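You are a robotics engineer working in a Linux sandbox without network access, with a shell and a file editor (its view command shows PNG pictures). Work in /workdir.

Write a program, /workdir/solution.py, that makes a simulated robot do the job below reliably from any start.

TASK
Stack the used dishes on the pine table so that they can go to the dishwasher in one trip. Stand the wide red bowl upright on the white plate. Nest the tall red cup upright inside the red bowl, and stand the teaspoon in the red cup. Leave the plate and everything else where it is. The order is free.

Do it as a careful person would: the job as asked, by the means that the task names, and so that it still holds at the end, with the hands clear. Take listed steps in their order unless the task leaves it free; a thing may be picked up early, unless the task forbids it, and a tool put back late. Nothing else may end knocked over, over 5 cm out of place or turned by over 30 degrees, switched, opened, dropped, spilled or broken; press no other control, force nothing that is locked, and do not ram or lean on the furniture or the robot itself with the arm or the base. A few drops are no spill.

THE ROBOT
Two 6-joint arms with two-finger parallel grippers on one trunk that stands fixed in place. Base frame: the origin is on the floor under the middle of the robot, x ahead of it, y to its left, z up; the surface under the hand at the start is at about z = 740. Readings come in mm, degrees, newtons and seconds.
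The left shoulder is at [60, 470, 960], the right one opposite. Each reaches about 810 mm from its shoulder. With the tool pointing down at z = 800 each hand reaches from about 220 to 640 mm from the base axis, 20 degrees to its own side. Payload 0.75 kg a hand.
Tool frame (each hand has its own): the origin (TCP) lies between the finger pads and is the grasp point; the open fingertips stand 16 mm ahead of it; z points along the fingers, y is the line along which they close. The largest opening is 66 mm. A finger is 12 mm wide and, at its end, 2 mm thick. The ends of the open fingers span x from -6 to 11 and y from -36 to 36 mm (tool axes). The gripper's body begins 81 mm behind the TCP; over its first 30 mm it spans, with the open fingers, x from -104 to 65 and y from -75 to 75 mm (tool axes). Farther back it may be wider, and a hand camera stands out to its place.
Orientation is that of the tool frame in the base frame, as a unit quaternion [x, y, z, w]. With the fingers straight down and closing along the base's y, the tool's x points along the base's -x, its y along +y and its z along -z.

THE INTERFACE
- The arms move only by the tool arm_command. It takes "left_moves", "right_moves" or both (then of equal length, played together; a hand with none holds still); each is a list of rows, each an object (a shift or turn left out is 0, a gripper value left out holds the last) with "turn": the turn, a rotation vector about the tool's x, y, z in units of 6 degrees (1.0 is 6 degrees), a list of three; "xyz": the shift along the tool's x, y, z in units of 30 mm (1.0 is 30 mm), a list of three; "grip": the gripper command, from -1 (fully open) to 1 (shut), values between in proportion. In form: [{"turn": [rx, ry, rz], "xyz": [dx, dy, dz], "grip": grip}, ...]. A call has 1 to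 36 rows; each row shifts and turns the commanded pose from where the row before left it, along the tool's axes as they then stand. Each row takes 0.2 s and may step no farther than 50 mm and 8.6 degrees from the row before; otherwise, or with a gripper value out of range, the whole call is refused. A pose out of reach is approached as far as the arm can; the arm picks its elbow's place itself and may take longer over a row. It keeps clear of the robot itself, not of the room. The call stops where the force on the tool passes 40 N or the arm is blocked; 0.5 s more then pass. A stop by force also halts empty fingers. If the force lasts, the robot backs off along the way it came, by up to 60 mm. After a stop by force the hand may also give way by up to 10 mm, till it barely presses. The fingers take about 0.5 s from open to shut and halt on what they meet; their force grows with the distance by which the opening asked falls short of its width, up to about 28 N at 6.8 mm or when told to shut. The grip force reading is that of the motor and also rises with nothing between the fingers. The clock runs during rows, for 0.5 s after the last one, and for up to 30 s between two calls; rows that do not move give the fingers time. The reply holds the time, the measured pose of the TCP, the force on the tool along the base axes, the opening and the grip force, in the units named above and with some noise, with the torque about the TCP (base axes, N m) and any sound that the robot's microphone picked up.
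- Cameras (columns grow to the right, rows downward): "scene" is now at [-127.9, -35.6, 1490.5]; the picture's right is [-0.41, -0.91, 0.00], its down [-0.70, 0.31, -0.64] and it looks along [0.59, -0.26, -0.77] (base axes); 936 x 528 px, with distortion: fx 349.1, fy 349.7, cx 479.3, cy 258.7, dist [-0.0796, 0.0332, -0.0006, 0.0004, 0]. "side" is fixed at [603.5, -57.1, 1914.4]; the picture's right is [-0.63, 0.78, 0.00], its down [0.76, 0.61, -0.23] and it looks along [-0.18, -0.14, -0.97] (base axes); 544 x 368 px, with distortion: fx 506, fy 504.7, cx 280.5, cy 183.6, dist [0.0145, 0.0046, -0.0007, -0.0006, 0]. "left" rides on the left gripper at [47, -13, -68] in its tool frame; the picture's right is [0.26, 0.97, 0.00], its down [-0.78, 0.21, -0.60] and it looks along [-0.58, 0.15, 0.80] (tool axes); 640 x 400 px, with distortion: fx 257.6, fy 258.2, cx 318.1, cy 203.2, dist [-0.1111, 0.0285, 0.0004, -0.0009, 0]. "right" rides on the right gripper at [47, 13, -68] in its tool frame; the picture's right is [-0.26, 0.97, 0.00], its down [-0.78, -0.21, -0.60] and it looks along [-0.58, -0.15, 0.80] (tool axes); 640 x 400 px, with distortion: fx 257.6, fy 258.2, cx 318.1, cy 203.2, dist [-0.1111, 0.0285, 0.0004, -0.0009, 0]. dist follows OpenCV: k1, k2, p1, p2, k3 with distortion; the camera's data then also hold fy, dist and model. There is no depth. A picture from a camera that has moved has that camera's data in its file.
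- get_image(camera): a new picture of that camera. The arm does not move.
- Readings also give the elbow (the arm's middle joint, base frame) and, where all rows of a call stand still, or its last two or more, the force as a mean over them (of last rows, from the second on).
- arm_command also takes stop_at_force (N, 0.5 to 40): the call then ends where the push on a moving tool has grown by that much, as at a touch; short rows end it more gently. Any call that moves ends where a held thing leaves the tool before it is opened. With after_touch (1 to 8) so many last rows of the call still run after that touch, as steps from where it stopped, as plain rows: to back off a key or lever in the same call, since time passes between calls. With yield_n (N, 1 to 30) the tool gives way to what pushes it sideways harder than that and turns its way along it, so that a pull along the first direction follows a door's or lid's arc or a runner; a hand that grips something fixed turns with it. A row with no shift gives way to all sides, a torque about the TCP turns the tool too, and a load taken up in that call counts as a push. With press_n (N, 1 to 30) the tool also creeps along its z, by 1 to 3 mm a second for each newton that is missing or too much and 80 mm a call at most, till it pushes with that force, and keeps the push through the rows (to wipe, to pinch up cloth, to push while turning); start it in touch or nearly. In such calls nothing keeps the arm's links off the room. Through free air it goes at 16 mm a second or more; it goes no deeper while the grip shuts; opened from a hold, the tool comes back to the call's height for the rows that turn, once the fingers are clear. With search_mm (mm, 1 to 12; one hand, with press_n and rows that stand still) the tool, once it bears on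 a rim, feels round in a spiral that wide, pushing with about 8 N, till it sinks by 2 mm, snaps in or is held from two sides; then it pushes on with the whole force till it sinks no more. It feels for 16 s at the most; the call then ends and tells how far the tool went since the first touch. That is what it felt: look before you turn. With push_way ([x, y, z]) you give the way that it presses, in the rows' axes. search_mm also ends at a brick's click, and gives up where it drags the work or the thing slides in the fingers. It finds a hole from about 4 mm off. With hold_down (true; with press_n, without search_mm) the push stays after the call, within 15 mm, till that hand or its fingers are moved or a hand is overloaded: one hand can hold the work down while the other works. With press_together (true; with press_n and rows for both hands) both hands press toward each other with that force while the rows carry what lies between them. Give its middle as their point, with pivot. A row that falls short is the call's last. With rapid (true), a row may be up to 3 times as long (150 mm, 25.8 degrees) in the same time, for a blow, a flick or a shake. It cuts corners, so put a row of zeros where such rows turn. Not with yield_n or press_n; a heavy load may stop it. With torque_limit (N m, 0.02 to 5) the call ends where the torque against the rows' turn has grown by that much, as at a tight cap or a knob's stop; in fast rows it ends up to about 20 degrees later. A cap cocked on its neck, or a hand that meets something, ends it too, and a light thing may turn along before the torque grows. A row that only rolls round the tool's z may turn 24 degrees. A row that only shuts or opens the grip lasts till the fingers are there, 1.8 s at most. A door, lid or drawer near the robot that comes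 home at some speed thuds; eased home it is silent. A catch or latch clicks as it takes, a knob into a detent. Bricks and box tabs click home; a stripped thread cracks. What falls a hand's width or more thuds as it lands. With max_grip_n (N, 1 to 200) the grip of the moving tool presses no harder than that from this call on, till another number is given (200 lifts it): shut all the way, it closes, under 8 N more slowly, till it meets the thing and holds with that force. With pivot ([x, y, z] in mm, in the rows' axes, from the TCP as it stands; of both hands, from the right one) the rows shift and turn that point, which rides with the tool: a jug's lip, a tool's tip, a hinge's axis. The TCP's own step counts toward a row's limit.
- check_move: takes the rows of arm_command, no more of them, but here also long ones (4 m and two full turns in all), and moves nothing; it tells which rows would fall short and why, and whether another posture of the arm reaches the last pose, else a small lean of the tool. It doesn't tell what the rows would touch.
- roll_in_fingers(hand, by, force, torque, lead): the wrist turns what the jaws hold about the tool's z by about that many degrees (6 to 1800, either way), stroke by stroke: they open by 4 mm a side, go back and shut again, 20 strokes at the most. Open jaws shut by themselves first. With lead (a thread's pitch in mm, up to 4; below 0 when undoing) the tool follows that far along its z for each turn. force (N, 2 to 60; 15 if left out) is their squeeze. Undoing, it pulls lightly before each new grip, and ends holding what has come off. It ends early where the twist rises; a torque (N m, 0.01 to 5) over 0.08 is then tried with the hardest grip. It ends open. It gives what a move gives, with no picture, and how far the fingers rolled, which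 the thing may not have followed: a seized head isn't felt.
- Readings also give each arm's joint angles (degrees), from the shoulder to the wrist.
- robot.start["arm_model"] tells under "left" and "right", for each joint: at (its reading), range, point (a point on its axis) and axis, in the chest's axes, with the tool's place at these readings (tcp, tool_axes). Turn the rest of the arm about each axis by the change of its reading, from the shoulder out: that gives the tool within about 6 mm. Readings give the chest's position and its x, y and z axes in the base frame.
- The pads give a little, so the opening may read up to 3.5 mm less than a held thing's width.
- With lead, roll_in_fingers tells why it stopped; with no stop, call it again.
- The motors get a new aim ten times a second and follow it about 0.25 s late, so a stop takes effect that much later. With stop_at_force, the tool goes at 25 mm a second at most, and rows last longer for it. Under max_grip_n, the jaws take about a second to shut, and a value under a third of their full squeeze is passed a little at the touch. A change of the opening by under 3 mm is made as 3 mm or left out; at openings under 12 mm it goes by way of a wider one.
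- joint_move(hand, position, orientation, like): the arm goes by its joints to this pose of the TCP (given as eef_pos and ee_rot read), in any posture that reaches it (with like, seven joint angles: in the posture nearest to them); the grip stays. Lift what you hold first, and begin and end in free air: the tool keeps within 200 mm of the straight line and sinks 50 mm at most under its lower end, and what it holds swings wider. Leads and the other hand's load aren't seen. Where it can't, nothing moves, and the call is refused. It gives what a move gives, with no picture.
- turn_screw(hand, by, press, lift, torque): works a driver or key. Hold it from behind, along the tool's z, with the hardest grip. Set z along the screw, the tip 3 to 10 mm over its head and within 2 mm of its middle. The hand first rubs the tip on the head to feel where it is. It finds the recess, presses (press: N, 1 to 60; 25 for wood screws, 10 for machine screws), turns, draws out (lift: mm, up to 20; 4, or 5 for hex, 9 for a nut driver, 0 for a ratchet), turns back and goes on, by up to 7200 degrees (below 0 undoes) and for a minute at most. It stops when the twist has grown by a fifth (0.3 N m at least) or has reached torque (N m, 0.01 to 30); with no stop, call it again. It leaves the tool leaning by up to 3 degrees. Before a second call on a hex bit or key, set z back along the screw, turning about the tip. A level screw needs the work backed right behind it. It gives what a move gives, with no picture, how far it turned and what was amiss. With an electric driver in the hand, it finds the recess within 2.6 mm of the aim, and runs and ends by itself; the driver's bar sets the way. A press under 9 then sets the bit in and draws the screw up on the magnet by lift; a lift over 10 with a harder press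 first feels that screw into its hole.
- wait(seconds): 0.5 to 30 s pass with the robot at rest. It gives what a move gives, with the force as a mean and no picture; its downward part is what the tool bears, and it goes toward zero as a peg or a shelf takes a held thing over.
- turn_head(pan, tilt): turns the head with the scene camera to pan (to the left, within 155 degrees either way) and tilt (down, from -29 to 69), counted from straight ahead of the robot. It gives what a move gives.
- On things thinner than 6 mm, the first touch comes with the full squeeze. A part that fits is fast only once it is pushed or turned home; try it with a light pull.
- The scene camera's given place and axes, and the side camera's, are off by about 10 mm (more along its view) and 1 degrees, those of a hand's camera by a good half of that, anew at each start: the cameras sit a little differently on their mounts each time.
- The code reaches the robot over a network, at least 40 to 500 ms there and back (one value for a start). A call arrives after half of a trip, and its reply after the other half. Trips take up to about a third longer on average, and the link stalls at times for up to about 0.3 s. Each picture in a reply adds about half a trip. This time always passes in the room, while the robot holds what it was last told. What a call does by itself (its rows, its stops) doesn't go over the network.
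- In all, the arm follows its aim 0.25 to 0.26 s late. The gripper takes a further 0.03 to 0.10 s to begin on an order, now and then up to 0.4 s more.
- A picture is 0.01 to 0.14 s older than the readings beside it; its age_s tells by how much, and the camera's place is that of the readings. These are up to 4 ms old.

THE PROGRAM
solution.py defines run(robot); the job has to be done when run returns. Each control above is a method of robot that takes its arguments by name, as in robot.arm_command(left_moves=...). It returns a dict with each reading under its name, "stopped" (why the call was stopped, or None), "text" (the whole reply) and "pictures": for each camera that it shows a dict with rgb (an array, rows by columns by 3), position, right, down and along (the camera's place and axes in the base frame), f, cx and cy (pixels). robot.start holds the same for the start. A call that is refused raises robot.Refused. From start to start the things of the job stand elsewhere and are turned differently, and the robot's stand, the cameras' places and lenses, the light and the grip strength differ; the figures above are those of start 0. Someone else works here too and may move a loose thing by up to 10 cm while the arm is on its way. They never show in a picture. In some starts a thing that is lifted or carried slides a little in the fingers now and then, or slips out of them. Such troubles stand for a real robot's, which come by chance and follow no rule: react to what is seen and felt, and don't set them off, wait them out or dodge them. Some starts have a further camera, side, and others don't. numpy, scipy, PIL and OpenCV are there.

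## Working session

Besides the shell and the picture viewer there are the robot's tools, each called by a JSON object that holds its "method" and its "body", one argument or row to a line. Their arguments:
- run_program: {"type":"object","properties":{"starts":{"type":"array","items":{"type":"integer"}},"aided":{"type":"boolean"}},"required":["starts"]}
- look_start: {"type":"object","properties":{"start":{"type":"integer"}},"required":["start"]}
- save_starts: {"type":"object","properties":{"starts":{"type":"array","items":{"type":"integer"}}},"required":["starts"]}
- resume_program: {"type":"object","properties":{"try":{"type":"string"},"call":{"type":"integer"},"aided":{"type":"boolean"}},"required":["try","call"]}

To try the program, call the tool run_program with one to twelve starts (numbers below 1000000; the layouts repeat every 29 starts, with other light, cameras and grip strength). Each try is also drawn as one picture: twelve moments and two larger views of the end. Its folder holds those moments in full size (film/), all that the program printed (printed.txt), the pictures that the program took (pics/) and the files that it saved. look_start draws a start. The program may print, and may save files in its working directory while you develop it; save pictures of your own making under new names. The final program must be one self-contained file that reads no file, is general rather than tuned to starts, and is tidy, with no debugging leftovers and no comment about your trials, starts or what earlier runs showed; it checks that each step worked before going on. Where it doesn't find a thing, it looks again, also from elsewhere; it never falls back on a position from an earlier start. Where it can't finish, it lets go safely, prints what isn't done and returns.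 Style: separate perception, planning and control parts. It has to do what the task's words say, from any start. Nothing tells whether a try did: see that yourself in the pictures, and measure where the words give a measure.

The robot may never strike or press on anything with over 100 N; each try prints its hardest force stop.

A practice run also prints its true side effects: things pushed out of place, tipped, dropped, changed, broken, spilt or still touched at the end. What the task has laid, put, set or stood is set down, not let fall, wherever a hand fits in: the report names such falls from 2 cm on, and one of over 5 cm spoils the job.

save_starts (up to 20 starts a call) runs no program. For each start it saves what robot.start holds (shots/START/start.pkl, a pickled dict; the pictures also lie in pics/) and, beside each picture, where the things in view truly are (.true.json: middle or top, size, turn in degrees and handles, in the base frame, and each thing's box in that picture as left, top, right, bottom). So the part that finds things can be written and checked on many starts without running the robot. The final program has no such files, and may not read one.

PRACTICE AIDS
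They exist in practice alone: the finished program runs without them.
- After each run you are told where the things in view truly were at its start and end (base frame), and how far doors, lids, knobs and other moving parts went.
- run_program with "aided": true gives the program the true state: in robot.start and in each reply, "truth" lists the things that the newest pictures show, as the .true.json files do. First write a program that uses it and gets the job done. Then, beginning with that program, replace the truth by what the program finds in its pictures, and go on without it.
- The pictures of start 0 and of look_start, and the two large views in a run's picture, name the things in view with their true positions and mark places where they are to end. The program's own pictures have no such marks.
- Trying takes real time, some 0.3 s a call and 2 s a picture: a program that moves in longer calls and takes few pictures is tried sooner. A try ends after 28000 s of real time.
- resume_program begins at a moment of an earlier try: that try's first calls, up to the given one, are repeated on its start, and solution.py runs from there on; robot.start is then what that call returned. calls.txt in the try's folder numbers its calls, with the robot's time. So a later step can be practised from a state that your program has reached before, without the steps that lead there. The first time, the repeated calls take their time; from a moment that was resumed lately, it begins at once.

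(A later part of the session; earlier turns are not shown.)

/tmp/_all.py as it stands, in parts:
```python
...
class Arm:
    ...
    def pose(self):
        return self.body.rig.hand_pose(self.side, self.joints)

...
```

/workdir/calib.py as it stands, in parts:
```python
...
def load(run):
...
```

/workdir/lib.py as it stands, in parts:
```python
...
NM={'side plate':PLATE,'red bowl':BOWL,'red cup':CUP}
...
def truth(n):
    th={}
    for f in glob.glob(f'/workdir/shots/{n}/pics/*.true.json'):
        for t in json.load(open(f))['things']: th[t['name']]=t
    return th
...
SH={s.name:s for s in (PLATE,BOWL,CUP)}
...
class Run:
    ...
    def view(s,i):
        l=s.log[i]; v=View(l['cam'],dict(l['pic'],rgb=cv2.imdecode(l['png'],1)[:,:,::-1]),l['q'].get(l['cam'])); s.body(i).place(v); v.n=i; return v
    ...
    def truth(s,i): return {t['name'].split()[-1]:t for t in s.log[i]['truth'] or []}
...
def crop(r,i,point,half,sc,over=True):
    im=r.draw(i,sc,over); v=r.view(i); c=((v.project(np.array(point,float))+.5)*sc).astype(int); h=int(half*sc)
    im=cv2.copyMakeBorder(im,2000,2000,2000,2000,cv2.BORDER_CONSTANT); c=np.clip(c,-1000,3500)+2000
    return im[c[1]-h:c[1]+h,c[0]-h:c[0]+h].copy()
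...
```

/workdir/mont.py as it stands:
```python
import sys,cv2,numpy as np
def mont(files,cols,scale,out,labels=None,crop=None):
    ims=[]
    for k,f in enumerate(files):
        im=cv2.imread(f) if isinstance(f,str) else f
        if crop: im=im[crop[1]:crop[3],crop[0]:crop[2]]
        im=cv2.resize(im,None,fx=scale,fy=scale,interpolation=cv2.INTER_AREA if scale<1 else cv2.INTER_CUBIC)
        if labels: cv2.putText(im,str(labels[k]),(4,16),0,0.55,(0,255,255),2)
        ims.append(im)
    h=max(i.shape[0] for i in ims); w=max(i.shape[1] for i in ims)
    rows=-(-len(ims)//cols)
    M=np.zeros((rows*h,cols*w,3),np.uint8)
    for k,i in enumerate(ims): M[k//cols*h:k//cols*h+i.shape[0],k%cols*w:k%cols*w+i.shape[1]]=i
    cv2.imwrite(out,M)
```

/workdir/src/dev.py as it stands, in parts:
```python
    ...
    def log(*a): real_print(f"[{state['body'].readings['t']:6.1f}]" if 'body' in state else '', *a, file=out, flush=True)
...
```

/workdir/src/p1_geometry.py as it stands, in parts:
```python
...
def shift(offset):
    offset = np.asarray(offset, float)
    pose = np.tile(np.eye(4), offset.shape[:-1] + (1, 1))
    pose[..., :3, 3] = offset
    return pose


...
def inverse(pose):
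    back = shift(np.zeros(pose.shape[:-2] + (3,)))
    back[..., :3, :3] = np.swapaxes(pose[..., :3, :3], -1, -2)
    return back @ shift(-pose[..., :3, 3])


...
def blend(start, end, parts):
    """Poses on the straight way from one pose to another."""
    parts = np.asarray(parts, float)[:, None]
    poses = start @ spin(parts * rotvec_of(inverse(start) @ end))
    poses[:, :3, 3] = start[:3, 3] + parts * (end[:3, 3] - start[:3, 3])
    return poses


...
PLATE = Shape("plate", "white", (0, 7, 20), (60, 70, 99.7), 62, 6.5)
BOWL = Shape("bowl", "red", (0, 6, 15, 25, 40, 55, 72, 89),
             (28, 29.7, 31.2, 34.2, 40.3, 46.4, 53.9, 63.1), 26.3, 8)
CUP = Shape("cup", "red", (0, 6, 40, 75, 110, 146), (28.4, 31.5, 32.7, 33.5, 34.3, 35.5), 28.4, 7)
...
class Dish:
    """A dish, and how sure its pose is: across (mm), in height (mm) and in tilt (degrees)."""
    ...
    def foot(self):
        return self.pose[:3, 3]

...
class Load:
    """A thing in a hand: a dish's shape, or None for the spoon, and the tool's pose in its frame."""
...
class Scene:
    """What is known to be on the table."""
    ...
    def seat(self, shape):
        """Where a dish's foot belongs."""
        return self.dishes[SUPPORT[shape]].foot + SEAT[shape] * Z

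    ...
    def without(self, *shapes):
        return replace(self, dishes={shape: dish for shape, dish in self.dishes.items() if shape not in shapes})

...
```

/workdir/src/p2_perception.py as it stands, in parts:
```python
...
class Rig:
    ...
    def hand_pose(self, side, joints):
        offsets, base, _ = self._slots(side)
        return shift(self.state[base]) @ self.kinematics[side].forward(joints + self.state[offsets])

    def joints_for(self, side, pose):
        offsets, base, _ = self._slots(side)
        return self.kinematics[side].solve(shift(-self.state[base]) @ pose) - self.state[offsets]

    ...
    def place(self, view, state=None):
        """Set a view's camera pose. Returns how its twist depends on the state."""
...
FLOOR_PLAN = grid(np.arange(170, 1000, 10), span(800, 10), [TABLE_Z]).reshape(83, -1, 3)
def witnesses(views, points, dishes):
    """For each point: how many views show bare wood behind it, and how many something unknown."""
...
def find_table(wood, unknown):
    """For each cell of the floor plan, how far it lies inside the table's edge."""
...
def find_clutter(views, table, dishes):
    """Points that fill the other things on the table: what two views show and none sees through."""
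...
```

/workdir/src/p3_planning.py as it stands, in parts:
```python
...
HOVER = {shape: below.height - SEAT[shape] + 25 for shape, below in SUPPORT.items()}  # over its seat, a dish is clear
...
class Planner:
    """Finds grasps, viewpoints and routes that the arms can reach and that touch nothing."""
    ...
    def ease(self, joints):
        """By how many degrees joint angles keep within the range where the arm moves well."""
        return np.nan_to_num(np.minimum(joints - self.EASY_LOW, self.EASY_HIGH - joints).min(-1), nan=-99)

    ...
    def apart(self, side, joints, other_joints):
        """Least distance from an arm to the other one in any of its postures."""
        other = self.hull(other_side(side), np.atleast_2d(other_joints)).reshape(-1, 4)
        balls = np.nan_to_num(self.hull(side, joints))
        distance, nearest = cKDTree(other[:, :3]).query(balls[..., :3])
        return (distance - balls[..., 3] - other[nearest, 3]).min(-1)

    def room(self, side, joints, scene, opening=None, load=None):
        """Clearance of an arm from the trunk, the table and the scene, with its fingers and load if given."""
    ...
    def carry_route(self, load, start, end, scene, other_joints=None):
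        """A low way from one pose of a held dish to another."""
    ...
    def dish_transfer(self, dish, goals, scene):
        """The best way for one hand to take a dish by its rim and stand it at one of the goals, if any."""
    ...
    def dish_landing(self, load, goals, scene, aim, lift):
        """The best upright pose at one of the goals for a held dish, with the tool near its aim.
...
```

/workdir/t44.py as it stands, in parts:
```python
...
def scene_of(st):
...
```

```bash
cd /workdir; for k in 0 1 2 3; do echo == $k; grep -E "TROUBLE|SETUP|grip 0|spoon \[|move_|unstack|Error|put_aside" runs/036_start$k/out.txt | cut -c1-150 | awk 'NR>8' | head -44; done
```

```text
== 0
[  83.2]    right grip 0 -> 3.4 28.1 [ 532.4 -153.4  813.2] F [-9.7, -6.5, 4.4]
[ 114.9]    spoon ['s31', 'l32', 'r33'] 0.51 [ 659.1 -820.8  747. ] yaw 123 z 742 err[ 314.1 -554.8  -11. ] T(164.0, 25, [743.0, 772.0])
[ 114.9] move_dish cup
[ 130.3]    right grip 0 -> 3.5 28.2 [ 559.7 -305.   863.5] F [1.0, 1.2, 7.3]
[ 162.7]    spoon ['s50', 'l51', 'r52'] 0.49 [ 654.4 -810.3  747. ] yaw 124 z 742 err[ 309.4 -544.3  -11. ] T(164.0, 25, [743.0, 772.0])
[ 178.2]    spoon ['s50', 'l51', 'r52', 'l55'] 0.49 [ 654.4 -810.3  747. ] yaw 124 z 742 err[ 309.4 -544.3  -11. ] T(164.0, 25, [743.0, 772.0])
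[ 187.4]    spoon ['s50', 'l51', 'r52', 'l55', 'r56'] 0.52 [ 251.9 -243.8  756.2] yaw -18 z 751 err[-93.1  22.2  -1.8] T(164.0, 25, [743.0, 772.0])
[ 196.2]    spoon ['s50', 'l51', 'r52', 'l55', 'r56', 'l57'] 0.61 [ 655.9 -812.5  747. ] yaw 124 z 742 err[ 310.9 -546.5  -11. ] T(164.0, 25, [743.0, 
[ 196.2] move_spoon
[ 204.5]    spoon ['r58'] 0.03 [ 660.1 -818.3  747. ] yaw 127 z 742 err[ 315.1 -552.3  -11. ] T(164.0, 25, [743.0, 772.0])
[ 204.5]    spoon ['r58'] 0.04 [ 655.9 -808.8  747. ] yaw -52 z 742 err[ 310.9 -542.8  -11. ] T(164.0, 25, [743.0, 772.0])
[ 204.5] TROUBLE the spoon does not lie as it seemed to
[ 209.6]    spoon ['s59', 'l60', 'r61'] 0.42 [681.1 317.7 747. ] yaw -148 z 742 err[336.1 583.7 -11. ] T(164.0, 25, [743.0, 772.0])
[ 225.1]    spoon ['s59', 'l60', 'r61', 'l64'] 0.48 [589.1 339.8 747. ] yaw -26 z 742 err[244.1 605.8 -11. ] T(164.0, 25, [743.0, 772.0])
[ 234.2]    spoon ['s59', 'l60', 'r61', 'l64', 'r65'] 0.48 [589.1 339.8 747. ] yaw -26 z 742 err[244.1 605.8 -11. ] T(164.0, 25, [743.0, 772.0])
[ 243.2]    spoon ['s59', 'l60', 'r61', 'l64', 'r65', 'l66'] 0.64 [ 604.7 -825.5  747. ] yaw 21 z 742 err[ 259.7 -559.5  -11. ] T(164.0, 25, [743.0, 7
[ 243.2] move_spoon
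[ 254.0]    spoon ['r67'] 0.02 [ 602.7 -827.5  747. ] yaw 19 z 742 err[ 257.7 -561.5  -11. ] T(164.0, 25, [743.0, 772.0])
[ 254.0]    spoon ['r67'] 0.03 [ 597.7 -833.   747. ] yaw -152 z 742 err[ 252.7 -567.   -11. ] T(164.0, 25, [743.0, 772.0])
[ 254.0] TROUBLE the spoon does not lie as it seemed to
[ 261.4]    spoon ['s68', 'l69', 'r70'] 0.43 [681.8 317.7 747. ] yaw -148 z 742 err[336.8 583.7 -11. ] T(164.0, 25, [743.0, 772.0])
[ 276.9]    spoon ['s68', 'l69', 'r70', 'l73'] 0.48 [687.3 321.4 747. ] yaw -150 z 742 err[342.3 587.4 -11. ] T(164.0, 25, [743.0, 772.0])
[ 286.0]    spoon ['s68', 'l69', 'r70', 'l73', 'r74'] 0.50 [634.5 317.4 747. ] yaw -90 z 742 err[289.5 583.4 -11. ] T(164.0, 25, [743.0, 772.0])
[ 294.8]    spoon ['s68', 'l69', 'r70', 'l73', 'r74', 'l75'] 0.63 [ 677.8 -812.5  747. ] yaw 144 z 742 err[ 332.8 -546.5  -11. ] T(164.0, 25, [743.0, 
[ 294.8] move_spoon
[ 302.6]    spoon ['r76'] 0.03 [ 676.3 -817.   747. ] yaw 148 z 742 err[ 331.3 -551.   -11. ] T(164.0, 25, [743.0, 772.0])
[ 302.6]    spoon ['r76'] 0.03 [ 680.6 -806.8  747. ] yaw -36 z 742 err[ 335.6 -540.8  -11. ] T(164.0, 25, [743.0, 772.0])
[ 302.6] TROUBLE the spoon does not lie as it seemed to
[ 307.4]    spoon ['s77', 'l78', 'r79'] 0.48 [ 671.9 -839.5  747. ] yaw 124 z 742 err[ 326.9 -573.5  -11. ] T(164.0, 25, [743.0, 772.0])
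[ 307.4] unstack
[ 307.4] move_aside cup
[ 322.0]    right grip 0 -> 3.2 28.2 [ 338.2 -278.5  890. ] F [-3.5, -1.5, 2.9]
[ 356.2]    spoon ['s93', 'l94', 'r95'] 0.39 [ 409. -340.  765.] yaw 82 z 762 err[ 64. -74.   7.] T(164.0, 25, [743.0, 772.0])
[ 356.2] move_aside bowl
[ 372.1]    right grip 0 -> 3.2 27.6 [ 352.5 -272.9  818. ] F [-2.9, -2.4, 3.4]
[ 405.9]    spoon ['s109', 'l110', 'r111'] 0.53 [ 411.  -337.4  765.2] yaw 83 z 762 err[ 66.  -71.4   7.2] T(164.0, 25, [743.0, 772.0])
[ 405.9]    spoon ['s112', 'l113', 'r114'] 0.53 [ 411.5 -335.2  765.3] yaw 84 z 762 err[ 66.5 -69.2   7.3] T(164.0, 25, [743.0, 772.0])
[ 405.9] move_dish bowl
[ 422.0]    right grip 0 -> 2.7 27.9 [ 358.6 -164.1  811.5] F [-3.5, -3.7, 3.5]
[ 448.5]    spoon ['s131', 'l132', 'r133'] 0.49 [ 669.4 -831.3  747. ] yaw 124 z 742 err[ 324.4 -565.3  -11. ] T(164.0, 25, [743.0, 772.0])
[ 448.5] move_dish cup
[ 464.9]    right grip 0 -> 3.5 28.1 [317.7  11.8 863.4] F [-6.5, -12.8, 2.3]
[ 497.1]    spoon ['s150', 'l151', 'r152'] 0.54 [ 656.9 -814.8  747. ] yaw 123 z 742 err[ 311.9 -548.8  -11. ] T(164.0, 25, [743.0, 772.0])
[ 512.6]    spoon ['s150', 'l151', 'r152', 'l155'] 0.54 [ 656.9 -814.8  747. ] yaw 123 z 742 err[ 311.9 -548.8  -11. ] T(164.0, 25, [743.0, 772.0])
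== 1
[  78.7]    spoon ['s12', 'l13', 'r14'] 1.33 [289.5 298.6 747. ] yaw 34 z 742 err[7.5 4.6 0. ] T(33.0, 1, [740.0, 755.0])
[  78.7] SETUP 20.106328566682706 [255.1 113.  755. ]
[  85.8]    spoon ['l15'] 0.68 [286.7 298.4 747. ] yaw 32 z 742 err[4.7 4.4 0. ] T(33.0, 1, [740.0, 755.0])
[  85.8]    spoon ['l15'] 0.44 [270.5 286.9 747. ] yaw -145 z 742 err[-11.5  -7.1   0. ] T(33.0, 1, [740.0, 755.0])
[  90.2]    spoon ['l16'] 0.64 [287.7 298.6 747. ] yaw 32 z 742 err[5.7 4.6 0. ] T(33.0, 1, [740.0, 755.0])
[  97.4]    left grip 0 -> 5.0 26.1 [282.7 298.5 757.8] F [-1.6, 0.4, -0.2]
[  99.8] TROUBLE the left arm stopped: stopped in row 5 (left hand): the held thing left the tool; the commanded pose is now the measured one
[  99.8] put_aside
[ 122.0]    spoon ['s17', 'l18', 'r19'] 1.22 [266.1 305.2 747. ] yaw 24 z 742 err[7.1 5.2 2. ] T(24.0, 11, [731.0, 758.0])
[ 122.0] SETUP 20.597205538793666 [249.9  90.9 755. ]
[ 128.9]    spoon ['l20'] 0.59 [264.6 305.  747. ] yaw 24 z 742 err[5.6 5.  2. ] T(24.0, 11, [731.0, 758.0])
[ 128.9]    spoon ['l20'] 0.35 [266.4 305.7 747. ] yaw -154 z 742 err[7.4 5.7 2. ] T(24.0, 11, [731.0, 758.0])
[ 133.2]    spoon ['l21'] 0.58 [264.1 304.2 747. ] yaw 24 z 742 err[5.1 4.2 2. ] T(24.0, 11, [731.0, 758.0])
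[ 140.7]    left grip 0 -> 5.2 26.1 [261.  304.1 758.3] F [2.5, -2.6, 0.0]
[ 164.9]    spoon ['s22', 'l23', 'r24'] 0.51 [306.8 116.2 758.6] yaw 13 z 754 err[-0.2  0.2  0.6] T(13.0, 19, [740.0, 775.0])
[ 164.9] move_dish bowl
[ 182.6]    left grip 0 -> 3.0 26.3 [603.4 261.6 812.4] F [-13.9, 3.7, 3.2]
[ 223.9]    spoon ['s41', 'l42', 'r43'] 0.43 [733.8 532.5 747. ] yaw -141 z 742 err[426.8 416.5 -11. ] T(13.0, 19, [740.0, 775.0])
[ 223.9] move_dish cup
[ 244.7]    right grip 0 -> 4.2 25.8 [ 452.9 -162.2  866. ] F [-6.1, -2.8, 3.6]
[ 248.0] TROUBLE the right arm has no free way
[ 248.0] put_aside
[ 279.9]    spoon ['s60', 'l61', 'r62'] 0.43 [313.5 117.5 758.7] yaw -166 z 754 err[6.5 1.5 0.7] T(13.0, 19, [740.0, 775.0])
[ 279.9] move_dish cup
[ 298.7]    right grip 0 -> 4.0 26.3 [ 461.5 -170.7  866.8] F [4.8, 2.1, 7.1]
[ 302.1] TROUBLE the right arm has no free way
[ 302.1] put_aside
[ 336.3]    spoon ['s79', 'l80', 'r81'] 0.47 [314.  117.  758.5] yaw -166 z 754 err[7.  1.  0.5] T(13.0, 19, [740.0, 775.0])
[ 336.3] move_dish cup
[ 355.1]    right grip 0 -> 3.5 26.4 [ 461.6 -171.4  867.4] F [4.5, 1.2, 6.1]
[ 358.7] TROUBLE the right arm has no free way
[ 358.7] put_aside
[ 391.8]    spoon ['s98', 'l99', 'r100'] 0.47 [ 403.2 -781.5  747. ] yaw 170 z 742 err[  96.2 -897.5  -11. ] T(13.0, 19, [740.0, 775.0])
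[ 391.8] move_dish cup
[ 410.0]    right grip 0 -> 5.2 26.7 [ 479.4 -191.2  866.2] F [-4.1, -2.2, 4.3]
[ 413.4] TROUBLE the right arm has no free way
[ 413.4] put_aside
[ 443.2]    spoon ['s117', 'l118', 'r119'] 0.47 [319.2 119.1 757.9] yaw 10 z 756 err[12.2  3.1 -0.1] T(13.0, 19, [740.0, 775.0])
[ 443.2] move_dish cup
[ 462.1]    right grip 0 -> 4.2 26.0 [ 461.4 -173.6  865.4] F [4.4, 0.8, 4.0]
[ 465.5] TROUBLE the right arm has no free way
[ 465.5] put_aside
[ 497.7]    spoon ['s136', 'l137', 'r138'] 0.54 [239.1  30.7 757.5] yaw -95 z 746 err[-67.9 -85.3  -0.5] T(13.0, 19, [740.0, 775.0])
[ 497.7] move_dish cup
== 2
[  86.8]    right grip 0 -> 2.2 33.1 [ 539.  -102.   812.2] F [-14.3, -13.1, 1.8]
[ 119.2]    spoon ['s31', 'l32', 'r33'] 0.42 [ 647.  -841.6  747. ] yaw 120 z 742 err[ 282.  -741.6  -11. ] T(103.0, 25, [745.0, 771.0])
[ 119.2] move_dish cup
[ 138.1]    right grip 0 -> 2.6 32.8 [ 496.5 -210.   862.2] F [-0.4, 0.5, 0.4]
[ 168.3]    spoon ['s50', 'l51', 'r52'] 0.41 [ 646.4 -841.3  747. ] yaw 120 z 742 err[ 281.4 -741.3  -11. ] T(103.0, 25, [744.0, 771.0])
[ 195.4]    spoon ['s50', 'l51', 'r52', 'l57'] 0.47 [691.5 268.1 747. ] yaw -151 z 742 err[326.5 368.1 -11. ] T(103.0, 25, [744.0, 771.0])
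[ 204.6]    spoon ['s50', 'l51', 'r52', 'l57', 'r58'] 0.53 [ 653.1 -852.8  747. ] yaw 121 z 742 err[ 288.1 -752.8  -11. ] T(103.0, 25, [744.0, 771.0])
[ 212.9]    spoon ['s50', 'l51', 'r52', 'l57', 'r58', 'l59'] 0.65 [829.8  58.5 747. ] yaw 156 z 742 err[464.8 158.5 -11. ] T(103.0, 25, [744.0, 771.0]
[ 212.9] move_spoon
[ 212.9] TROUBLE no hand can take the spoon
[ 212.9]    spoon ['s60', 'l61', 'r62'] 0.43 [ 648.8 -842.1  747. ] yaw 120 z 742 err[ 283.8 -742.1  -11. ] T(103.0, 25, [744.0, 771.0])
[ 245.0]    spoon ['s60', 'l61', 'r62', 'l67'] 0.49 [598.6 289.3 747. ] yaw -19 z 742 err[233.6 389.3 -11. ] T(103.0, 25, [744.0, 771.0])
[ 254.2]    spoon ['s60', 'l61', 'r62', 'l67', 'r68'] 0.53 [ 653.5 -849.6  747. ] yaw 121 z 742 err[ 288.5 -749.6  -11. ] T(103.0, 25, [744.0, 771.0])
[ 262.7]    spoon ['s60', 'l61', 'r62', 'l67', 'r68', 'l69'] 0.62 [347.8 -20.9 756.7] yaw -68 z 752 err[-17.2  79.1  -1.3] T(103.0, 25, [744.0, 771.0]
[ 262.7] move_spoon
[ 272.9]    spoon ['l70'] 0.24 [341.5 -21.4 758.4] yaw -64 z 757 err[-23.5  78.6   0.4] T(103.0, 25, [744.0, 771.0])
[ 272.9]    spoon ['l70'] 0.12 [337.9 -14.9 757.1] yaw 122 z 748 err[-27.1  85.1  -0.9] T(103.0, 25, [744.0, 771.0])
[ 272.9] TROUBLE the spoon does not lie as it seemed to
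[ 277.4]    spoon ['s71', 'l72', 'r73'] 0.41 [678.5 266.7 747. ] yaw -159 z 742 err[313.5 366.7 -11. ] T(103.0, 25, [744.0, 771.0])
[ 303.7]    spoon ['s71', 'l72', 'r73', 'l78'] 0.52 [691.6 264.7 747. ] yaw -149 z 742 err[326.6 364.7 -11. ] T(103.0, 25, [744.0, 771.0])
[ 312.8]    spoon ['s71', 'l72', 'r73', 'l78', 'r79'] 0.56 [691.3 264.2 747. ] yaw -149 z 742 err[326.3 364.2 -11. ] T(103.0, 25, [744.0, 771.0])
[ 321.1]    spoon ['s71', 'l72', 'r73', 'l78', 'r79', 'l80'] 0.61 [844.1 111.  747. ] yaw -142 z 742 err[479.1 211.  -11. ] T(103.0, 25, [744.0, 771.0
[ 321.1] move_spoon
[ 321.1] TROUBLE no hand can take the spoon
[ 321.1]    spoon ['s81', 'l82', 'r83'] 0.41 [ 644.5 -841.6  747. ] yaw 120 z 742 err[ 279.5 -741.6  -11. ] T(103.0, 25, [744.0, 771.0])
[ 321.1] unstack
[ 321.1] move_aside cup
[ 341.3]    right grip 0 -> 3.6 32.8 [ 330.4 -154.6  893.4] F [2.6, 3.7, 5.6]
[ 371.8]    spoon ['s97', 'l98', 'r99'] 0.41 [694.3 262.7 747. ] yaw -153 z 742 err[329.3 362.7 -11. ] T(103.0, 25, [744.0, 771.0])
[ 371.8] move_aside bowl
[ 389.6]    right grip 0 -> 3.0 33.6 [ 372.2 -135.5  815.8] F [-2.5, -1.2, 3.2]
[ 423.4]    spoon ['s113', 'l114', 'r115'] 0.43 [ 399.4 -184.1  757.8] yaw 73 z 744 err[ 34.4 -84.1  -0.2] T(103.0, 25, [744.0, 771.0])
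[ 423.4]    spoon ['s116', 'l117', 'r118'] 0.44 [ 365.3 -212.2  756.4] yaw 52 z 742 err[   0.3 -112.2   -1.6] T(103.0, 25, [744.0, 771.0])
[ 423.4] move_dish bowl
[ 440.3]    right grip 0 -> 1.9 33.0 [ 534.6 -291.4  810.5] F [-1.0, 1.0, 2.4]
[ 471.0]    spoon ['s135', 'l136', 'r137'] 0.39 [693.6 261.  747. ] yaw -150 z 742 err[328.6 361.  -11. ] T(103.0, 25, [744.0, 771.0])
[ 471.0] move_dish cup
[ 489.5]    right grip 0 -> 4.6 32.9 [418.3  -0.5 868.2] F [8.0, 8.5, 8.9]
[ 525.7]    spoon ['s154', 'l155', 'r156'] 0.40 [ 646.6 -840.3  747. ] yaw 120 z 742 err[ 281.6 -740.3  -11. ] T(103.0, 25, [744.0, 771.0])
[ 552.8]    spoon ['s154', 'l155', 'r156', 'l161'] 0.51 [594.6 286.8 747. ] yaw -20 z 742 err[229.6 386.8 -11. ] T(103.0, 25, [744.0, 771.0])
[ 562.1]    spoon ['s154', 'l155', 'r156', 'l161', 'r162'] 0.52 [693.3 261.2 747. ] yaw -151 z 742 err[328.3 361.2 -11. ] T(103.0, 25, [744.0, 771.0])
[ 570.7]    spoon ['s154', 'l155', 'r156', 'l161', 'r162', 'l163'] 0.65 [829.1  61.2 747. ] yaw 152 z 742 err[464.1 161.2 -11. ] T(103.0, 25, [744.0, 
[ 570.7] move_spoon
[ 570.7] TROUBLE no hand can take the spoon
== 3
[  96.0]    left grip 0 -> 1.9 32.7 [546.   91.3 810.7] F [-4.7, 1.5, 3.4]
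[ 133.5]    spoon ['s31', 'l32', 'r33'] 0.42 [ 197.8 -119.2  756.2] yaw 79 z 742 err[-103.2 -169.2   -1.8] T(-13.0, 32, [743.0, 773.0])
[ 133.5] move_dish cup
[ 150.6]    right grip 0 -> 2.9 33.2 [ 460.5 -213.5  862. ] F [-9.4, -6.3, 2.3]
[ 195.5]    spoon ['s50', 'l51', 'r52'] 0.43 [ 642.5 -843.   747. ] yaw 114 z 742 err[ 341.5 -893.   -11. ] T(-13.0, 32, [743.0, 773.0])
[ 223.8]    spoon ['s50', 'l51', 'r52', 'l57'] 0.48 [763.2 228.4 747. ] yaw 137 z 742 err[462.2 178.4 -11. ] T(-13.0, 32, [743.0, 773.0])
[ 233.4]    spoon ['s50', 'l51', 'r52', 'l57', 'r58'] 0.64 [816.5 264.3 747. ] yaw -130 z 742 err[515.5 214.3 -11. ] T(-13.0, 32, [743.0, 773.0])
[ 233.4] move_spoon
[ 233.4] TROUBLE no hand can take the spoon
[ 233.4]    spoon ['s59', 'l60', 'r61'] 0.42 [ 635.3 -844.8  747. ] yaw 114 z 742 err[ 334.3 -894.8  -11. ] T(-13.0, 32, [743.0, 773.0])
[ 266.5]    spoon ['s59', 'l60', 'r61', 'l66'] 0.49 [869.8 124.5 747. ] yaw 106 z 742 err[568.8  74.5 -11. ] T(-13.0, 32, [743.0, 773.0])
[ 276.2]    spoon ['s59', 'l60', 'r61', 'l66', 'r67'] 0.60 [817.  271.1 747. ] yaw 59 z 742 err[516.  221.1 -11. ] T(-13.0, 32, [743.0, 773.0])
[ 276.2] move_spoon
[ 276.2] TROUBLE no hand can take the spoon
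[ 276.2]    spoon ['s68', 'l69', 'r70'] 0.41 [ 634.3 -841.8  747. ] yaw 114 z 742 err[ 333.3 -891.8  -11. ] T(-13.0, 32, [743.0, 773.0])
[ 308.8]    spoon ['s68', 'l69', 'r70', 'l75'] 0.49 [763.4 231.1 747. ] yaw 133 z 742 err[462.4 181.1 -11. ] T(-13.0, 32, [743.0, 773.0])
[ 318.5]    spoon ['s68', 'l69', 'r70', 'l75', 'r76'] 0.58 [765.  180.1 747. ] yaw 67 z 742 err[464.  130.1 -11. ] T(-13.0, 32, [743.0, 773.0])
[ 327.6]    spoon ['s68', 'l69', 'r70', 'l75', 'r76', 'l77'] 0.71 [764.7 180.6 747. ] yaw 66 z 742 err[463.7 130.6 -11. ] T(-13.0, 32, [743.0, 773.0])
[ 327.6] move_spoon
[ 327.6] TROUBLE no hand can take the spoon
[ 327.6]    spoon ['s78', 'l79', 'r80'] 0.42 [ 634.8 -843.3  747. ] yaw 114 z 742 err[ 333.8 -893.3  -11. ] T(-13.0, 32, [743.0, 773.0])
[ 327.6] unstack
[ 327.6] move_aside cup
[ 351.4]    left grip 0 -> 3.6 33.6 [279.   33.6 890.1] F [-7.2, 13.6, 0.9]
[ 387.2]    spoon ['s94', 'l95', 'r96'] 0.46 [721.8 235.3 747. ] yaw 103 z 742 err[420.8 185.3 -11. ] T(-13.0, 32, [743.0, 773.0])
[ 387.2] move_aside bowl
[ 405.2]    right grip 0 -> 1.9 33.2 [317.  -31.7 817.4] F [-3.4, -3.5, 4.3]
[ 440.8]    spoon ['s110', 'l111', 'r112'] 0.51 [287.9  50.8 758.6] yaw -15 z 757 err[-13.1   0.8   0.6] T(-13.0, 32, [743.0, 773.0])
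[ 440.8]    spoon ['s113', 'l114', 'r115'] 0.51 [288.3  50.7 758.6] yaw -16 z 757 err[-12.7   0.7   0.6] T(-13.0, 32, [743.0, 773.0])
[ 440.8] move_dish bowl
[ 458.4]    right grip 0 -> 2.6 33.4 [ 348.9 -247.6  813.7] F [-0.6, -1.1, 4.2]
[ 492.1]    spoon ['s132', 'l133', 'r134'] 0.47 [722.4 234.9 747. ] yaw 103 z 742 err[421.4 184.9 -11. ] T(-13.0, 32, [743.0, 773.0])
[ 492.1] move_dish cup
[ 508.2]    left grip 0 -> 3.4 32.6 [438.3 111.8 865.4] F [5.4, -3.1, 6.7]
[ 551.4]    spoon ['s151', 'l152', 'r153'] 0.42 [ 644.2 -849.6  747. ] yaw 115 z 742 err[ 343.2 -899.6  -11. ] T(-13.0, 32, [743.0, 773.0])
[ 579.4]    spoon ['s151', 'l152', 'r153', 'l158'] 0.47 [679.6 267.5 747. ] yaw -150 z 742 err[378.6 217.5 -11. ] T(-13.0, 32, [743.0, 773.0])
[ 589.2]    spoon ['s151', 'l152', 'r153', 'l158', 'r159'] 0.60 [627.7 269.4 747. ] yaw -86 z 742 err[326.7 219.4 -11. ] T(-13.0, 32, [743.0, 773.0])
[ 589.2] move_spoon
[ 589.2] TROUBLE no hand can take the spoon
[ 589.2]    spoon ['s160', 'l161', 'r162'] 0.41 [ 639.3 -842.3  747. ] yaw 115 z 742 err[ 338.3 -892.3  -11. ] T(-13.0, 32, [743.0, 773.0])
[ 623.1]    spoon ['s160', 'l161', 'r162', 'l167'] 0.47 [679.  268.1 747. ] yaw -149 z 742 err[378.  218.1 -11. ] T(-13.0, 32, [743.0, 773.0])
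[ 632.9]    spoon ['s160', 'l161', 'r162', 'l167', 'r168'] 0.55 [681.5 268.9 747. ] yaw -150 z 742 err[380.5 218.9 -11. ] T(-13.0, 32, [743.0, 773.0])
[ 642.1]    spoon ['s160', 'l161', 'r162', 'l167', 'r168', 'l169'] 0.71 [867.7 115.7 747. ] yaw 105 z 742 err[566.7  65.7 -11. ] T(-13.0, 32, [743.0, 
[ 642.1] move_spoon
```

```bash
cd /workdir && sed -n '/\[ 223.9\] move_dish/,/\[ 248.0\] put_aside/p' runs/036_start1/out.txt | cut -c1-330; python3 - <<'E'
from lib import *
ims=[];lab=[]
for n,idx,pt in (('036_start0',(109,110,111),(345,-266,758)),('036_start2',(113,114,115),(365,-100,758)),('036_start0',(50,51,52),(345,-266,758)),('036_start3',(50,51,52),(301,50,758))):
    r=Run(n)
    for i in idx: ims.append(crop(r,i,pt,55,3,False)); lab.append(f"{n[-1]} {i} {r.log[i]['cam']}")
mont(ims,6,1,'v/a.png',lab)
E
```

```text
[ 223.9] move_dish cup
[ 223.9] watch
[ 228.3]       l pace36 at [ 322.4  272.4 1001.3] off [1.2 2.5 2.8] 1.2deg F [2.7, 1.2, 7.1] w 66.0
[ 228.3] take_dish cup
[ 233.8]       r pace36 at [ 452.8 -169.9  943.5] off [-0.2 -5.1  4.6] 0.8deg F [-13.8, -9.7, -1.7] w 66.0
[ 233.8]    fit ['s44', 'r45'] L  | plate [334.1  80.1 740.1] t0.0 57/61 err[6.1 5.1 0.1] T0 | bowl [334.1  77.6 745.6] t0.4 137/147 err[ 7.4  5.5 -0.9] T0 | cup [ 486.2 -151.8  740. ] t0.1 249/253 err[8.2 5.2 0. ] T0
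[ 236.1]    right grip 36.0 -> 36.0 0.0 [ 452.9 -168.3  942.3] F [-11.1, -8.0, -0.1]
[ 237.1]       r pace10 at [ 453.5 -167.6  943. ] off [ 1.2 -2.4  4.1] 0.8deg F [-2.9, -0.9, 2.3] w 36.0
[ 238.0]       r pace10 at [ 453.3 -166.6  942.7] off [ 0.9 -1.4  3.7] 0.5deg F [-4.6, -3.1, 1.1] w 36.0
[ 239.0]       r pace10 at [ 452.1 -165.5  939.8] off [-0.3 -0.3  0.9] 0.2deg F [-9.1, -6.7, -0.6] w 36.0
[ 241.4]       r pace10 at [ 454.7 -162.2  871.5] off [0.  2.1 4.5] 0.3deg F [3.7, 1.1, 6.3] w 36.0
[ 242.4]       r pace10 at [ 453.7 -162.5  867.5] off [-1.   1.7  0.6] 0.4deg F [3.6, 2.2, 4.5] w 36.0
[ 242.4]    fit ['s46', 'r47'] L  | plate [334.1  80.2 740.1] t0.0 59/63 err[6.1 5.2 0.1] T0 | bowl [333.8  77.7 745.6] t0.6 137/148 err[ 7.2  5.6 -0.9] T0 | cup [ 486.2 -151.7  740. ] t0.1 231/244 err[8.2 5.2 0. ] T0
[ 244.7]    right grip 0 -> 4.2 25.8 [ 452.9 -162.2  866. ] F [-6.1, -2.8, 3.6]
[ 245.8]       r pace10 at [ 448.5 -164.1  868.8] off [ -4.3  -1.9 -17.1] 1.9deg F [-5.8, -4.2, -6.1] w 4.0
[ 247.0]       r pace10 at [ 450.8 -163.7  875.2] off [ -2.1  -1.5 -10.8] 1.2deg F [-0.3, -1.1, -9.8] w 4.0
[ 248.0]       r pace10 at [ 453.1 -162.7  884.3] off [ 0.2 -0.5 -1.6] 0.3deg F [-1.1, -0.5, -9.7] w 4.0
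[ 248.0] seat_dish cup
[ 248.0]    fit ['s48', 'l49', 'r50'] L  | plate [334.4  79.2 740.1] t0.0 92/97 err[6.4 4.2 0.1] T0 | bowl [333.5  76.2 746.7] t0.2 249/276 err[6.7 4.2 0.2] T0 | cup [ 486.6 -145.   760.2] t4.6 355/370 err[ 6.9  4.7 -0. ] T5
[ 248.0] carry_dish
[ 248.0] TROUBLE the right arm has no free way
[ 248.0] PRINT Trying again: the right arm has no free way
[ 248.0] withdraw
[ 248.0] put_aside
```

View /workdir/v/a.png

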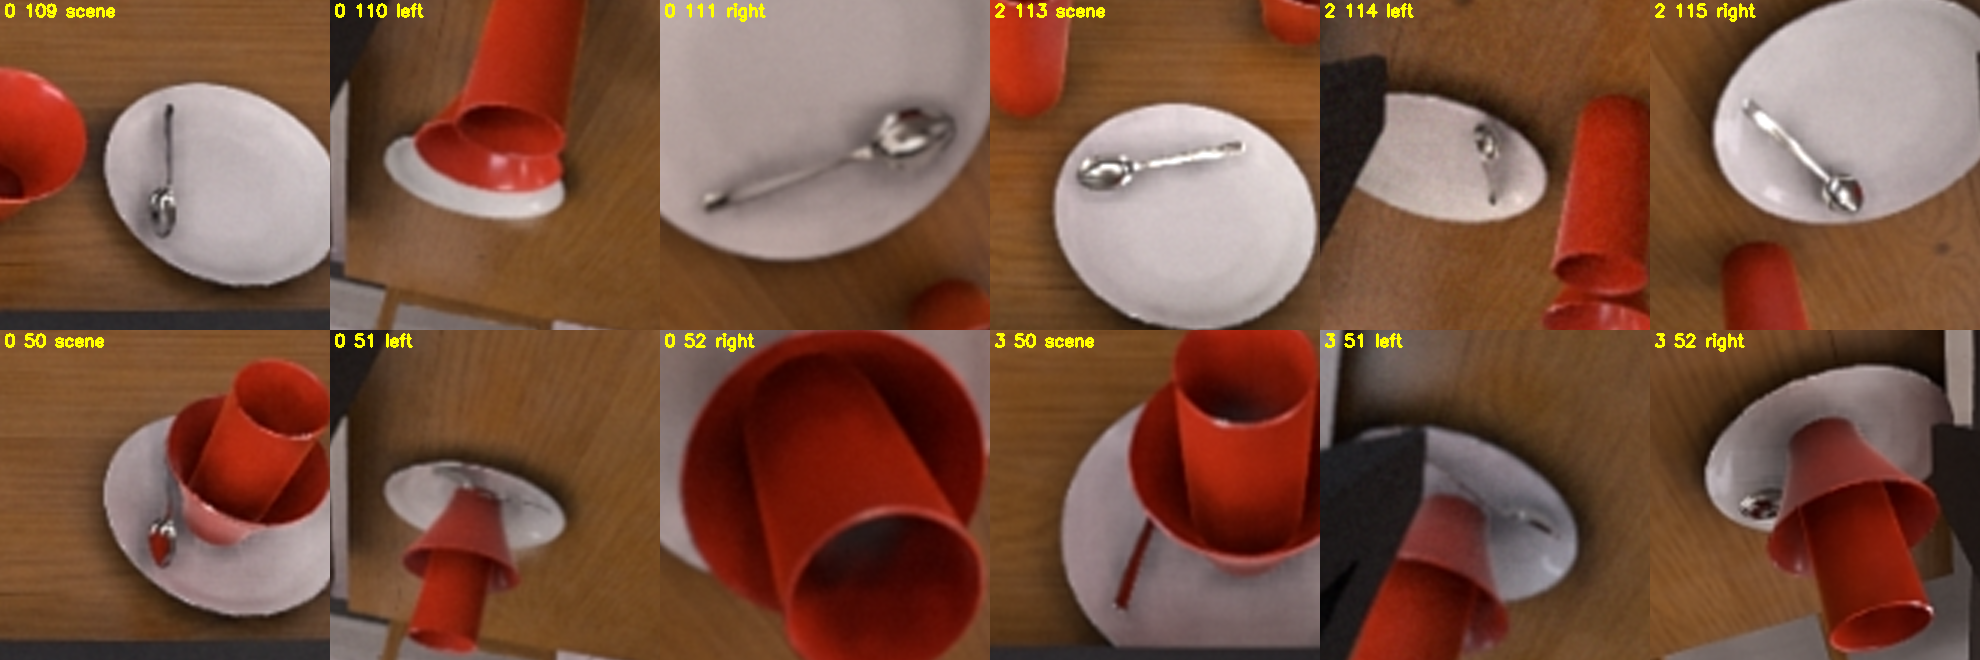

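```bash
cd /workdir && cat > t52.py <<'E'
from lib import *
def scene_at(r,survey_idx,calib=range(1,7)):
    views=[r.view(i) for i in survey_idx]
    for v in views: v.pose=r.log[v.n].get('pose',v.pose)
    dishes={SH[n]:Dish(SH[n],T) for n,T in r.log[survey_idx[0]]['dishes']}
    rig=r.rig(survey_idx[0]); cal=[r.view(i) for i in calib]
    for v in cal: rig.place(v)
    first={SH[n]:Dish(SH[n],T) for n,T in r.log[7]['dishes']}
    votes=witnesses(cal,FLOOR_PLAN,first.values())+witnesses([r.view(i) for i in (7,8,9)],FLOOR_PLAN,first.values())+witnesses(views,FLOOR_PLAN,dishes.values())
    table=find_table(*votes); sc=Scene(dishes,None,find_clutter(views,table,dishes.values()),FLOOR_PLAN[::4, ::4][(table[::4, ::4] > 90) & (FLOOR_PLAN[::4, ::4, 0] < 650)])
    return sc,table,views
if __name__=='__main__':
    r=Run('036_start1'); sc,table,views=scene_at(r,[41,42,43])
    print('clutter',None if sc.clutter is None else (sc.clutter.data.min(0),sc.clutter.data.max(0),len(sc.clutter.data)))
    rig=r.rig(50); P=Planner(rig); l=r.log[50]
    plan=P.dish_transfer(sc.dishes[CUP],sc.seat(CUP),sc); print(plan.side,plan.merit,plan.sweep[[0,len(plan.sweep)//2,-1]])
    cup=dict(l['dishes'])['cup']; tool=rig.hand_pose('right',l['q']['right']); load=Load('right',CUP,inverse(cup)@tool)
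    goal=P.dish_landing(load,sc.seat(CUP),sc,plan.goal@plan.grip,HOVER[CUP])
    poses=blend(cup,shift(HOVER[CUP]*Z)@goal,np.linspace(0,1,31))@load.grip
    J=rig.joints_for('right',shift(np.arange(0,301,20.)[:,None,None]*Z)@poses)
    np.set_printoptions(precision=0)
    print('ease\n',P.ease(J)[:8,::2]); print('room\n',P.room('right',J,sc.without(CUP),0,load)[:8,::2]); print('apart\n',P.apart('right',J,l['q']['left'])[:8,::2])
    print(J[3,::3]); print(P.carry_route(load,cup,shift(HOVER[CUP]*Z)@goal,sc,l['q']['left']) is None)
E
python3 t52.py
```

```text
clutter (array([ 250., -790.,  760.]), array([940., 560., 860.]), 7626)
right 23.230542499144043 [[ 31.3  29.5  87.   18.2  59.2 100.3]
 [ 49.7  27.4  67.6  13.4  75.8 124.6]
 [ 61.9  41.6  60.1  11.4  67.1 136. ]]
ease
 [[ 36.  36.  37.  37.  36.  36.  36.  35.  34.  31.  27.  23.  18.  11.   3.  -9.]
 [ 37.  38.  38.  38.  38.  37.  37.  35.  32.  28.  24.  19.  14.   6.  -4. -99.]
 [ 39.  39.  39.  39.  39.  38.  36.  33.  29.  25.  21.  15.   9.  -0. -17. -99.]
 [ 40.  40.  40.  40.  38.  35.  33.  29.  26.  21.  16.  10.   2. -10. -99. -99.]
 [ 41.  40.  39.  37.  35.  32.  29.  26.  21.  17.  11.   4.  -7. -99. -99. -99.]
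 [ 39.  37.  36.  34.  31.  28.  25.  21.  17.  11.   4.  -5. -99. -99. -99. -99.]
 [ 36.  34.  32.  30.  27.  24.  21.  16.  11.   4.  -5. -99. -99. -99. -99. -99.]
 [ 32.  30.  28.  26.  23.  19.  15.  10.   4.  -5. -99. -99. -99. -99. -99. -99.]]
room
 [[ 21.  28.  35.  41.  48.  55.  55.  49.  33.  21.  -1.   1.   7.  13.  25.  41.]
 [ 41.  48.  55.  61.  68.  75.  69.  53.  33.  17.  14.  20.  27.  33.  43. -96.]
 [ 61.  68.  75.  81.  88.  87.  69.  53.  39.  31.  34.  40.  47.  53.  62. -96.]
 [ 81.  88.  95. 101. 106.  90.  75.  62.  53.  50.  54.  60.  67.  73. -96. -96.]
 [101. 108. 115. 121. 111.  96.  84.  75.  69.  69.  74.  80.  87. -96. -96. -96.]
 [121. 128. 135. 132. 119. 107.  97.  90.  87.  89.  94. 100. -96. -96. -96. -96.]
 [141. 148. 154. 141. 129. 119. 112. 107. 106. 108. 114. -96. -96. -96. -96. -96.]
 [161. 168. 163. 151. 141. 134. 128. 125. 125. 128. -95. -96. -96. -96. -96. -96.]]
apart
 [[385. 367. 349. 332. 314. 297. 279. 261. 243. 226. 209. 192. 176. 160. 145. 131.]
 [385. 367. 350. 332. 315. 298. 280. 262. 245. 228. 212. 196. 180. 166. 152. 137.]
 [386. 368. 351. 334. 317. 299. 282. 265. 248. 232. 216. 201. 187. 173. 160. 137.]
 [387. 370. 353. 336. 319. 302. 285. 268. 252. 229. 213. 196. 181. 166. 146. 137.]
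 [390. 373. 356. 339. 314. 296. 279. 261. 244. 227. 211. 195. 180. 158. 146. 137.]
 [385. 366. 348. 330. 312. 294. 277. 260. 243. 227. 211. 196. 168. 158. 146. 137.]
 [382. 364. 346. 328. 311. 293. 276. 260. 243. 228. 212. 177. 168. 158. 146. 137.]
 [381. 363. 345. 328. 311. 294. 277. 261. 245. 230. 188. 177. 168. 158. 146. 137.]]
[[ 32.  24.  80.  17.  71. 104.]
 [ 35.  24.  78.  16.  72. 109.]
 [ 38.  24.  76.  15.  74. 114.]
 [ 42.  25.  73.  14.  76. 118.]
 [ 45.  26.  69.  13.  78. 123.]
 [ 48.  28.  63.  13.  81. 128.]
 [ 51.  31.  57.  12.  85. 132.]
 [ 54.  34.  49.  11.  89. 137.]
 [ 57.  39.  38.  11.  95. 141.]
 [ 60.  nan  nan  10.  82. 143.]
 [ 62.  nan  nan  10.  82. 146.]]
True
```

```bash
cd /workdir && cat > t53.py <<'E'
from t44 import *
def fresh(st):
    P,sc,t=scene_of(st); tr=truth(st)
    sc.dishes={sh:Dish(sh,shift([*tr[n]['centre'][:2],740])) for n,sh in NM.items()}
    return P,sc
def slack(P,plan,dish):
    sh=dish.shape
    poses=[dish.pose@plan.grip,dish.pose@plan.standoff,plan.goal@plan.grip,shift(HOVER[sh]*Z)@plan.goal@plan.grip]
    return P.ease(P.rig.joints_for(plan.side,np.array(poses))).round()
if __name__=='__main__':
  for st in range(int(sys.argv[1]),29,2):
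    P,sc=fresh(st); out=f"{st:2d} pl{sc.dishes[PLATE].foot[:2]}"; t0=time.time()
    for sh in (BOWL,CUP):
        p=P.dish_transfer(sc.dishes[sh],sc.seat(sh),sc)
        out+=f" | {sh.name}{sc.dishes[sh].foot[:2]} "+(f"{p.side[0]} m{p.merit:.0f} {slack(P,p,sc.dishes[sh])}" if p else 'NONE')
        sc.dishes[sh]=Dish(sh,shift(sc.seat(sh)))
    print(out,f'{time.time()-t0:.1f}s',flush=True)
E
(python3 t53.py 0 > /tmp/a0 & python3 t53.py 1 > /tmp/a1; wait); sort -n /tmp/a0 /tmp/a1
```

```text
 0 pl[ 333. -312.] | bowl[ 544. -100.] r m28 [22. 31. 22. 23.] | cup[ 590. -322.] r m35 [24. 23. 24. 35.] 0.1s
 1 pl[328.  75.] | bowl[632. 217.] l m28 [24. 29. 31. 36.] | cup[ 478. -157.] r m22 [35. 41. 22.  7.] 0.1s
 2 pl[ 320. -115.] | bowl[ 587. -100.] r m25 [16. 26. 19. 23.] | cup[ 499. -239.] r m35 [31. 35. 45. 42.] 0.1s
 3 pl[287.   4.] | bowl[587.  52.] l m26 [15. 26. 17. 22.] | cup[ 497. -200.] r m35 [28. 30. 31. 26.] 0.1s
 4 pl[ 331. -159.] | bowl[489. 107.] l m27 [16. 22. 16. 19.] | cup[ 629. -206.] r m21 [15.  7. 35. 46.] 0.1s
 5 pl[ 317. -145.] | bowl[531. -80.] r m28 [22. 32. 20. 23.] | cup[ 481. -330.] r m35 [39. 44. 45. 43.] 0.1s
 6 pl[ 288. -202.] | bowl[540.  51.] l m26 [18. 18. 10. 13.] | cup[ 485. -192.] r m35 [27. 29. 34. 44.] 0.1s
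 7 pl[ 330. -145.] | bowl[589. -18.] r m25 [10. 22. 11. 16.] | cup[ 524. -364.] r m35 [30. 34. 46. 41.] 0.1s
 8 pl[361. -16.] | bowl[613. 156.] l m28 [18. 22. 23. 28.] | cup[ 592. -277.] r m34 [23. 23. 30. 23.] 0.1s
 9 pl[ 323. -171.] | bowl[ 572. -128.] r m28 [24. 32. 37. 39.] | cup[ 341. -381.] r m35 [28. 35. 47. 41.] 0.1s
10 pl[292. -60.] | bowl[586. -80.] r m27 [21. 26. 27. 32.] | cup[ 476. -337.] r m35 [35. 39. 35. 34.] 0.1s
11 pl[287.   3.] | bowl[593.  54.] l m26 [17. 29. 17. 22.] | cup[ 498. -161.] r m35 [26. 27. 33. 29.] 0.1s
12 pl[ 324. -283.] | bowl[ 650. -112.] r m25 [13. 25. 12. 14.] | cup[ 570. -362.] r m35 [25. 26. 25. 36.] 0.1s
13 pl[473.   6.] | bowl[ 663. -194.] r m29 [20. 26. 24. 28.] | cup[ 354. -186.] r m17 [24. 29. 24. 19.] 0.1s
14 pl[321.  52.] | bowl[651. 154.] l m26 [17. 28. 19. 24.] | cup[ 577. -198.] r m28 [22. 20. 27. 20.] 0.1s
15 pl[ 335. -316.] | bowl[ 620. -105.] r m25 [19. 27. 22. 24.] | cup[ 652. -294.] r m26 [18. 12. 13. 25.] 0.3s
16 pl[390.  18.] | bowl[566. 231.] l m30 [26. 34. 28. 32.] | cup[ 587. -166.] r m27 [20. 17. 26. 17.] 0.1s
17 pl[ 324. -196.] | bowl[548.  65.] l m24 [16. 16.  8. 11.] | cup[ 611. -190.] r m26 [18. 12. 28. 39.] 0.1s
18 pl[ 321. -305.] | bowl[ 580. -147.] r m27 [23. 33. 30. 31.] | cup[ 501. -423.] r m35 [33. 37. 31. 42.] 0.1s
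19 pl[ 326. -108.] | bowl[582.  22.] l m27 [15. 27. 23. 27.] | cup[ 509. -256.] r m35 [26. 26. 40. 38.] 0.1s
20 pl[370.  48.] | bowl[571.  42.] l m27 [18. 28. 15. 21.] | cup[ 497. -130.] r m25 [31. 36. 21. 10.] 0.1s
21 pl[308. -82.] | bowl[511. 194.] l m30 [27. 34. 24. 29.] | cup[ 530. -212.] r m35 [28. 28. 45. 42.] 0.1s
22 pl[333. -64.] | bowl[ 618. -104.] r m25 [17. 29. 21. 25.] | cup[ 611. -294.] r m33 [21. 18. 33. 34.] 0.1s
23 pl[328.  15.] | bowl[682. 143.] l m26 [10. 22. 10. 16.] | cup[ 526. -266.] r m34 [33. 38. 28. 20.] 0.1s
24 pl[ 330. -209.] | bowl[573. -15.] r m26 [15. 27. 18. 19.] | cup[ 531. -254.] r m35 [26. 27. 37. 45.] 0.1s
25 pl[ 312. -131.] | bowl[539. 102.] l m29 [22. 28. 22. 26.] | cup[ 491. -141.] r m35 [27. 31. 43. 45.] 0.1s
26 pl[429. -20.] | bowl[ 694. -168.] r m26 [11. 23. 28. 32.] | cup[ 558. -289.] r m28 [33. 39. 28. 21.] 0.1s
27 pl[ 309. -184.] | bowl[ 593. -115.] r m27 [20. 31. 24. 25.] | cup[ 442. -392.] r m35 [42. 47. 45. 42.] 0.1s
28 pl[312.  38.] | bowl[617. 172.] l m27 [20. 30. 18. 23.] | cup[541. -93.] r m27 [20. 16. 29. 23.] 0.1s
```

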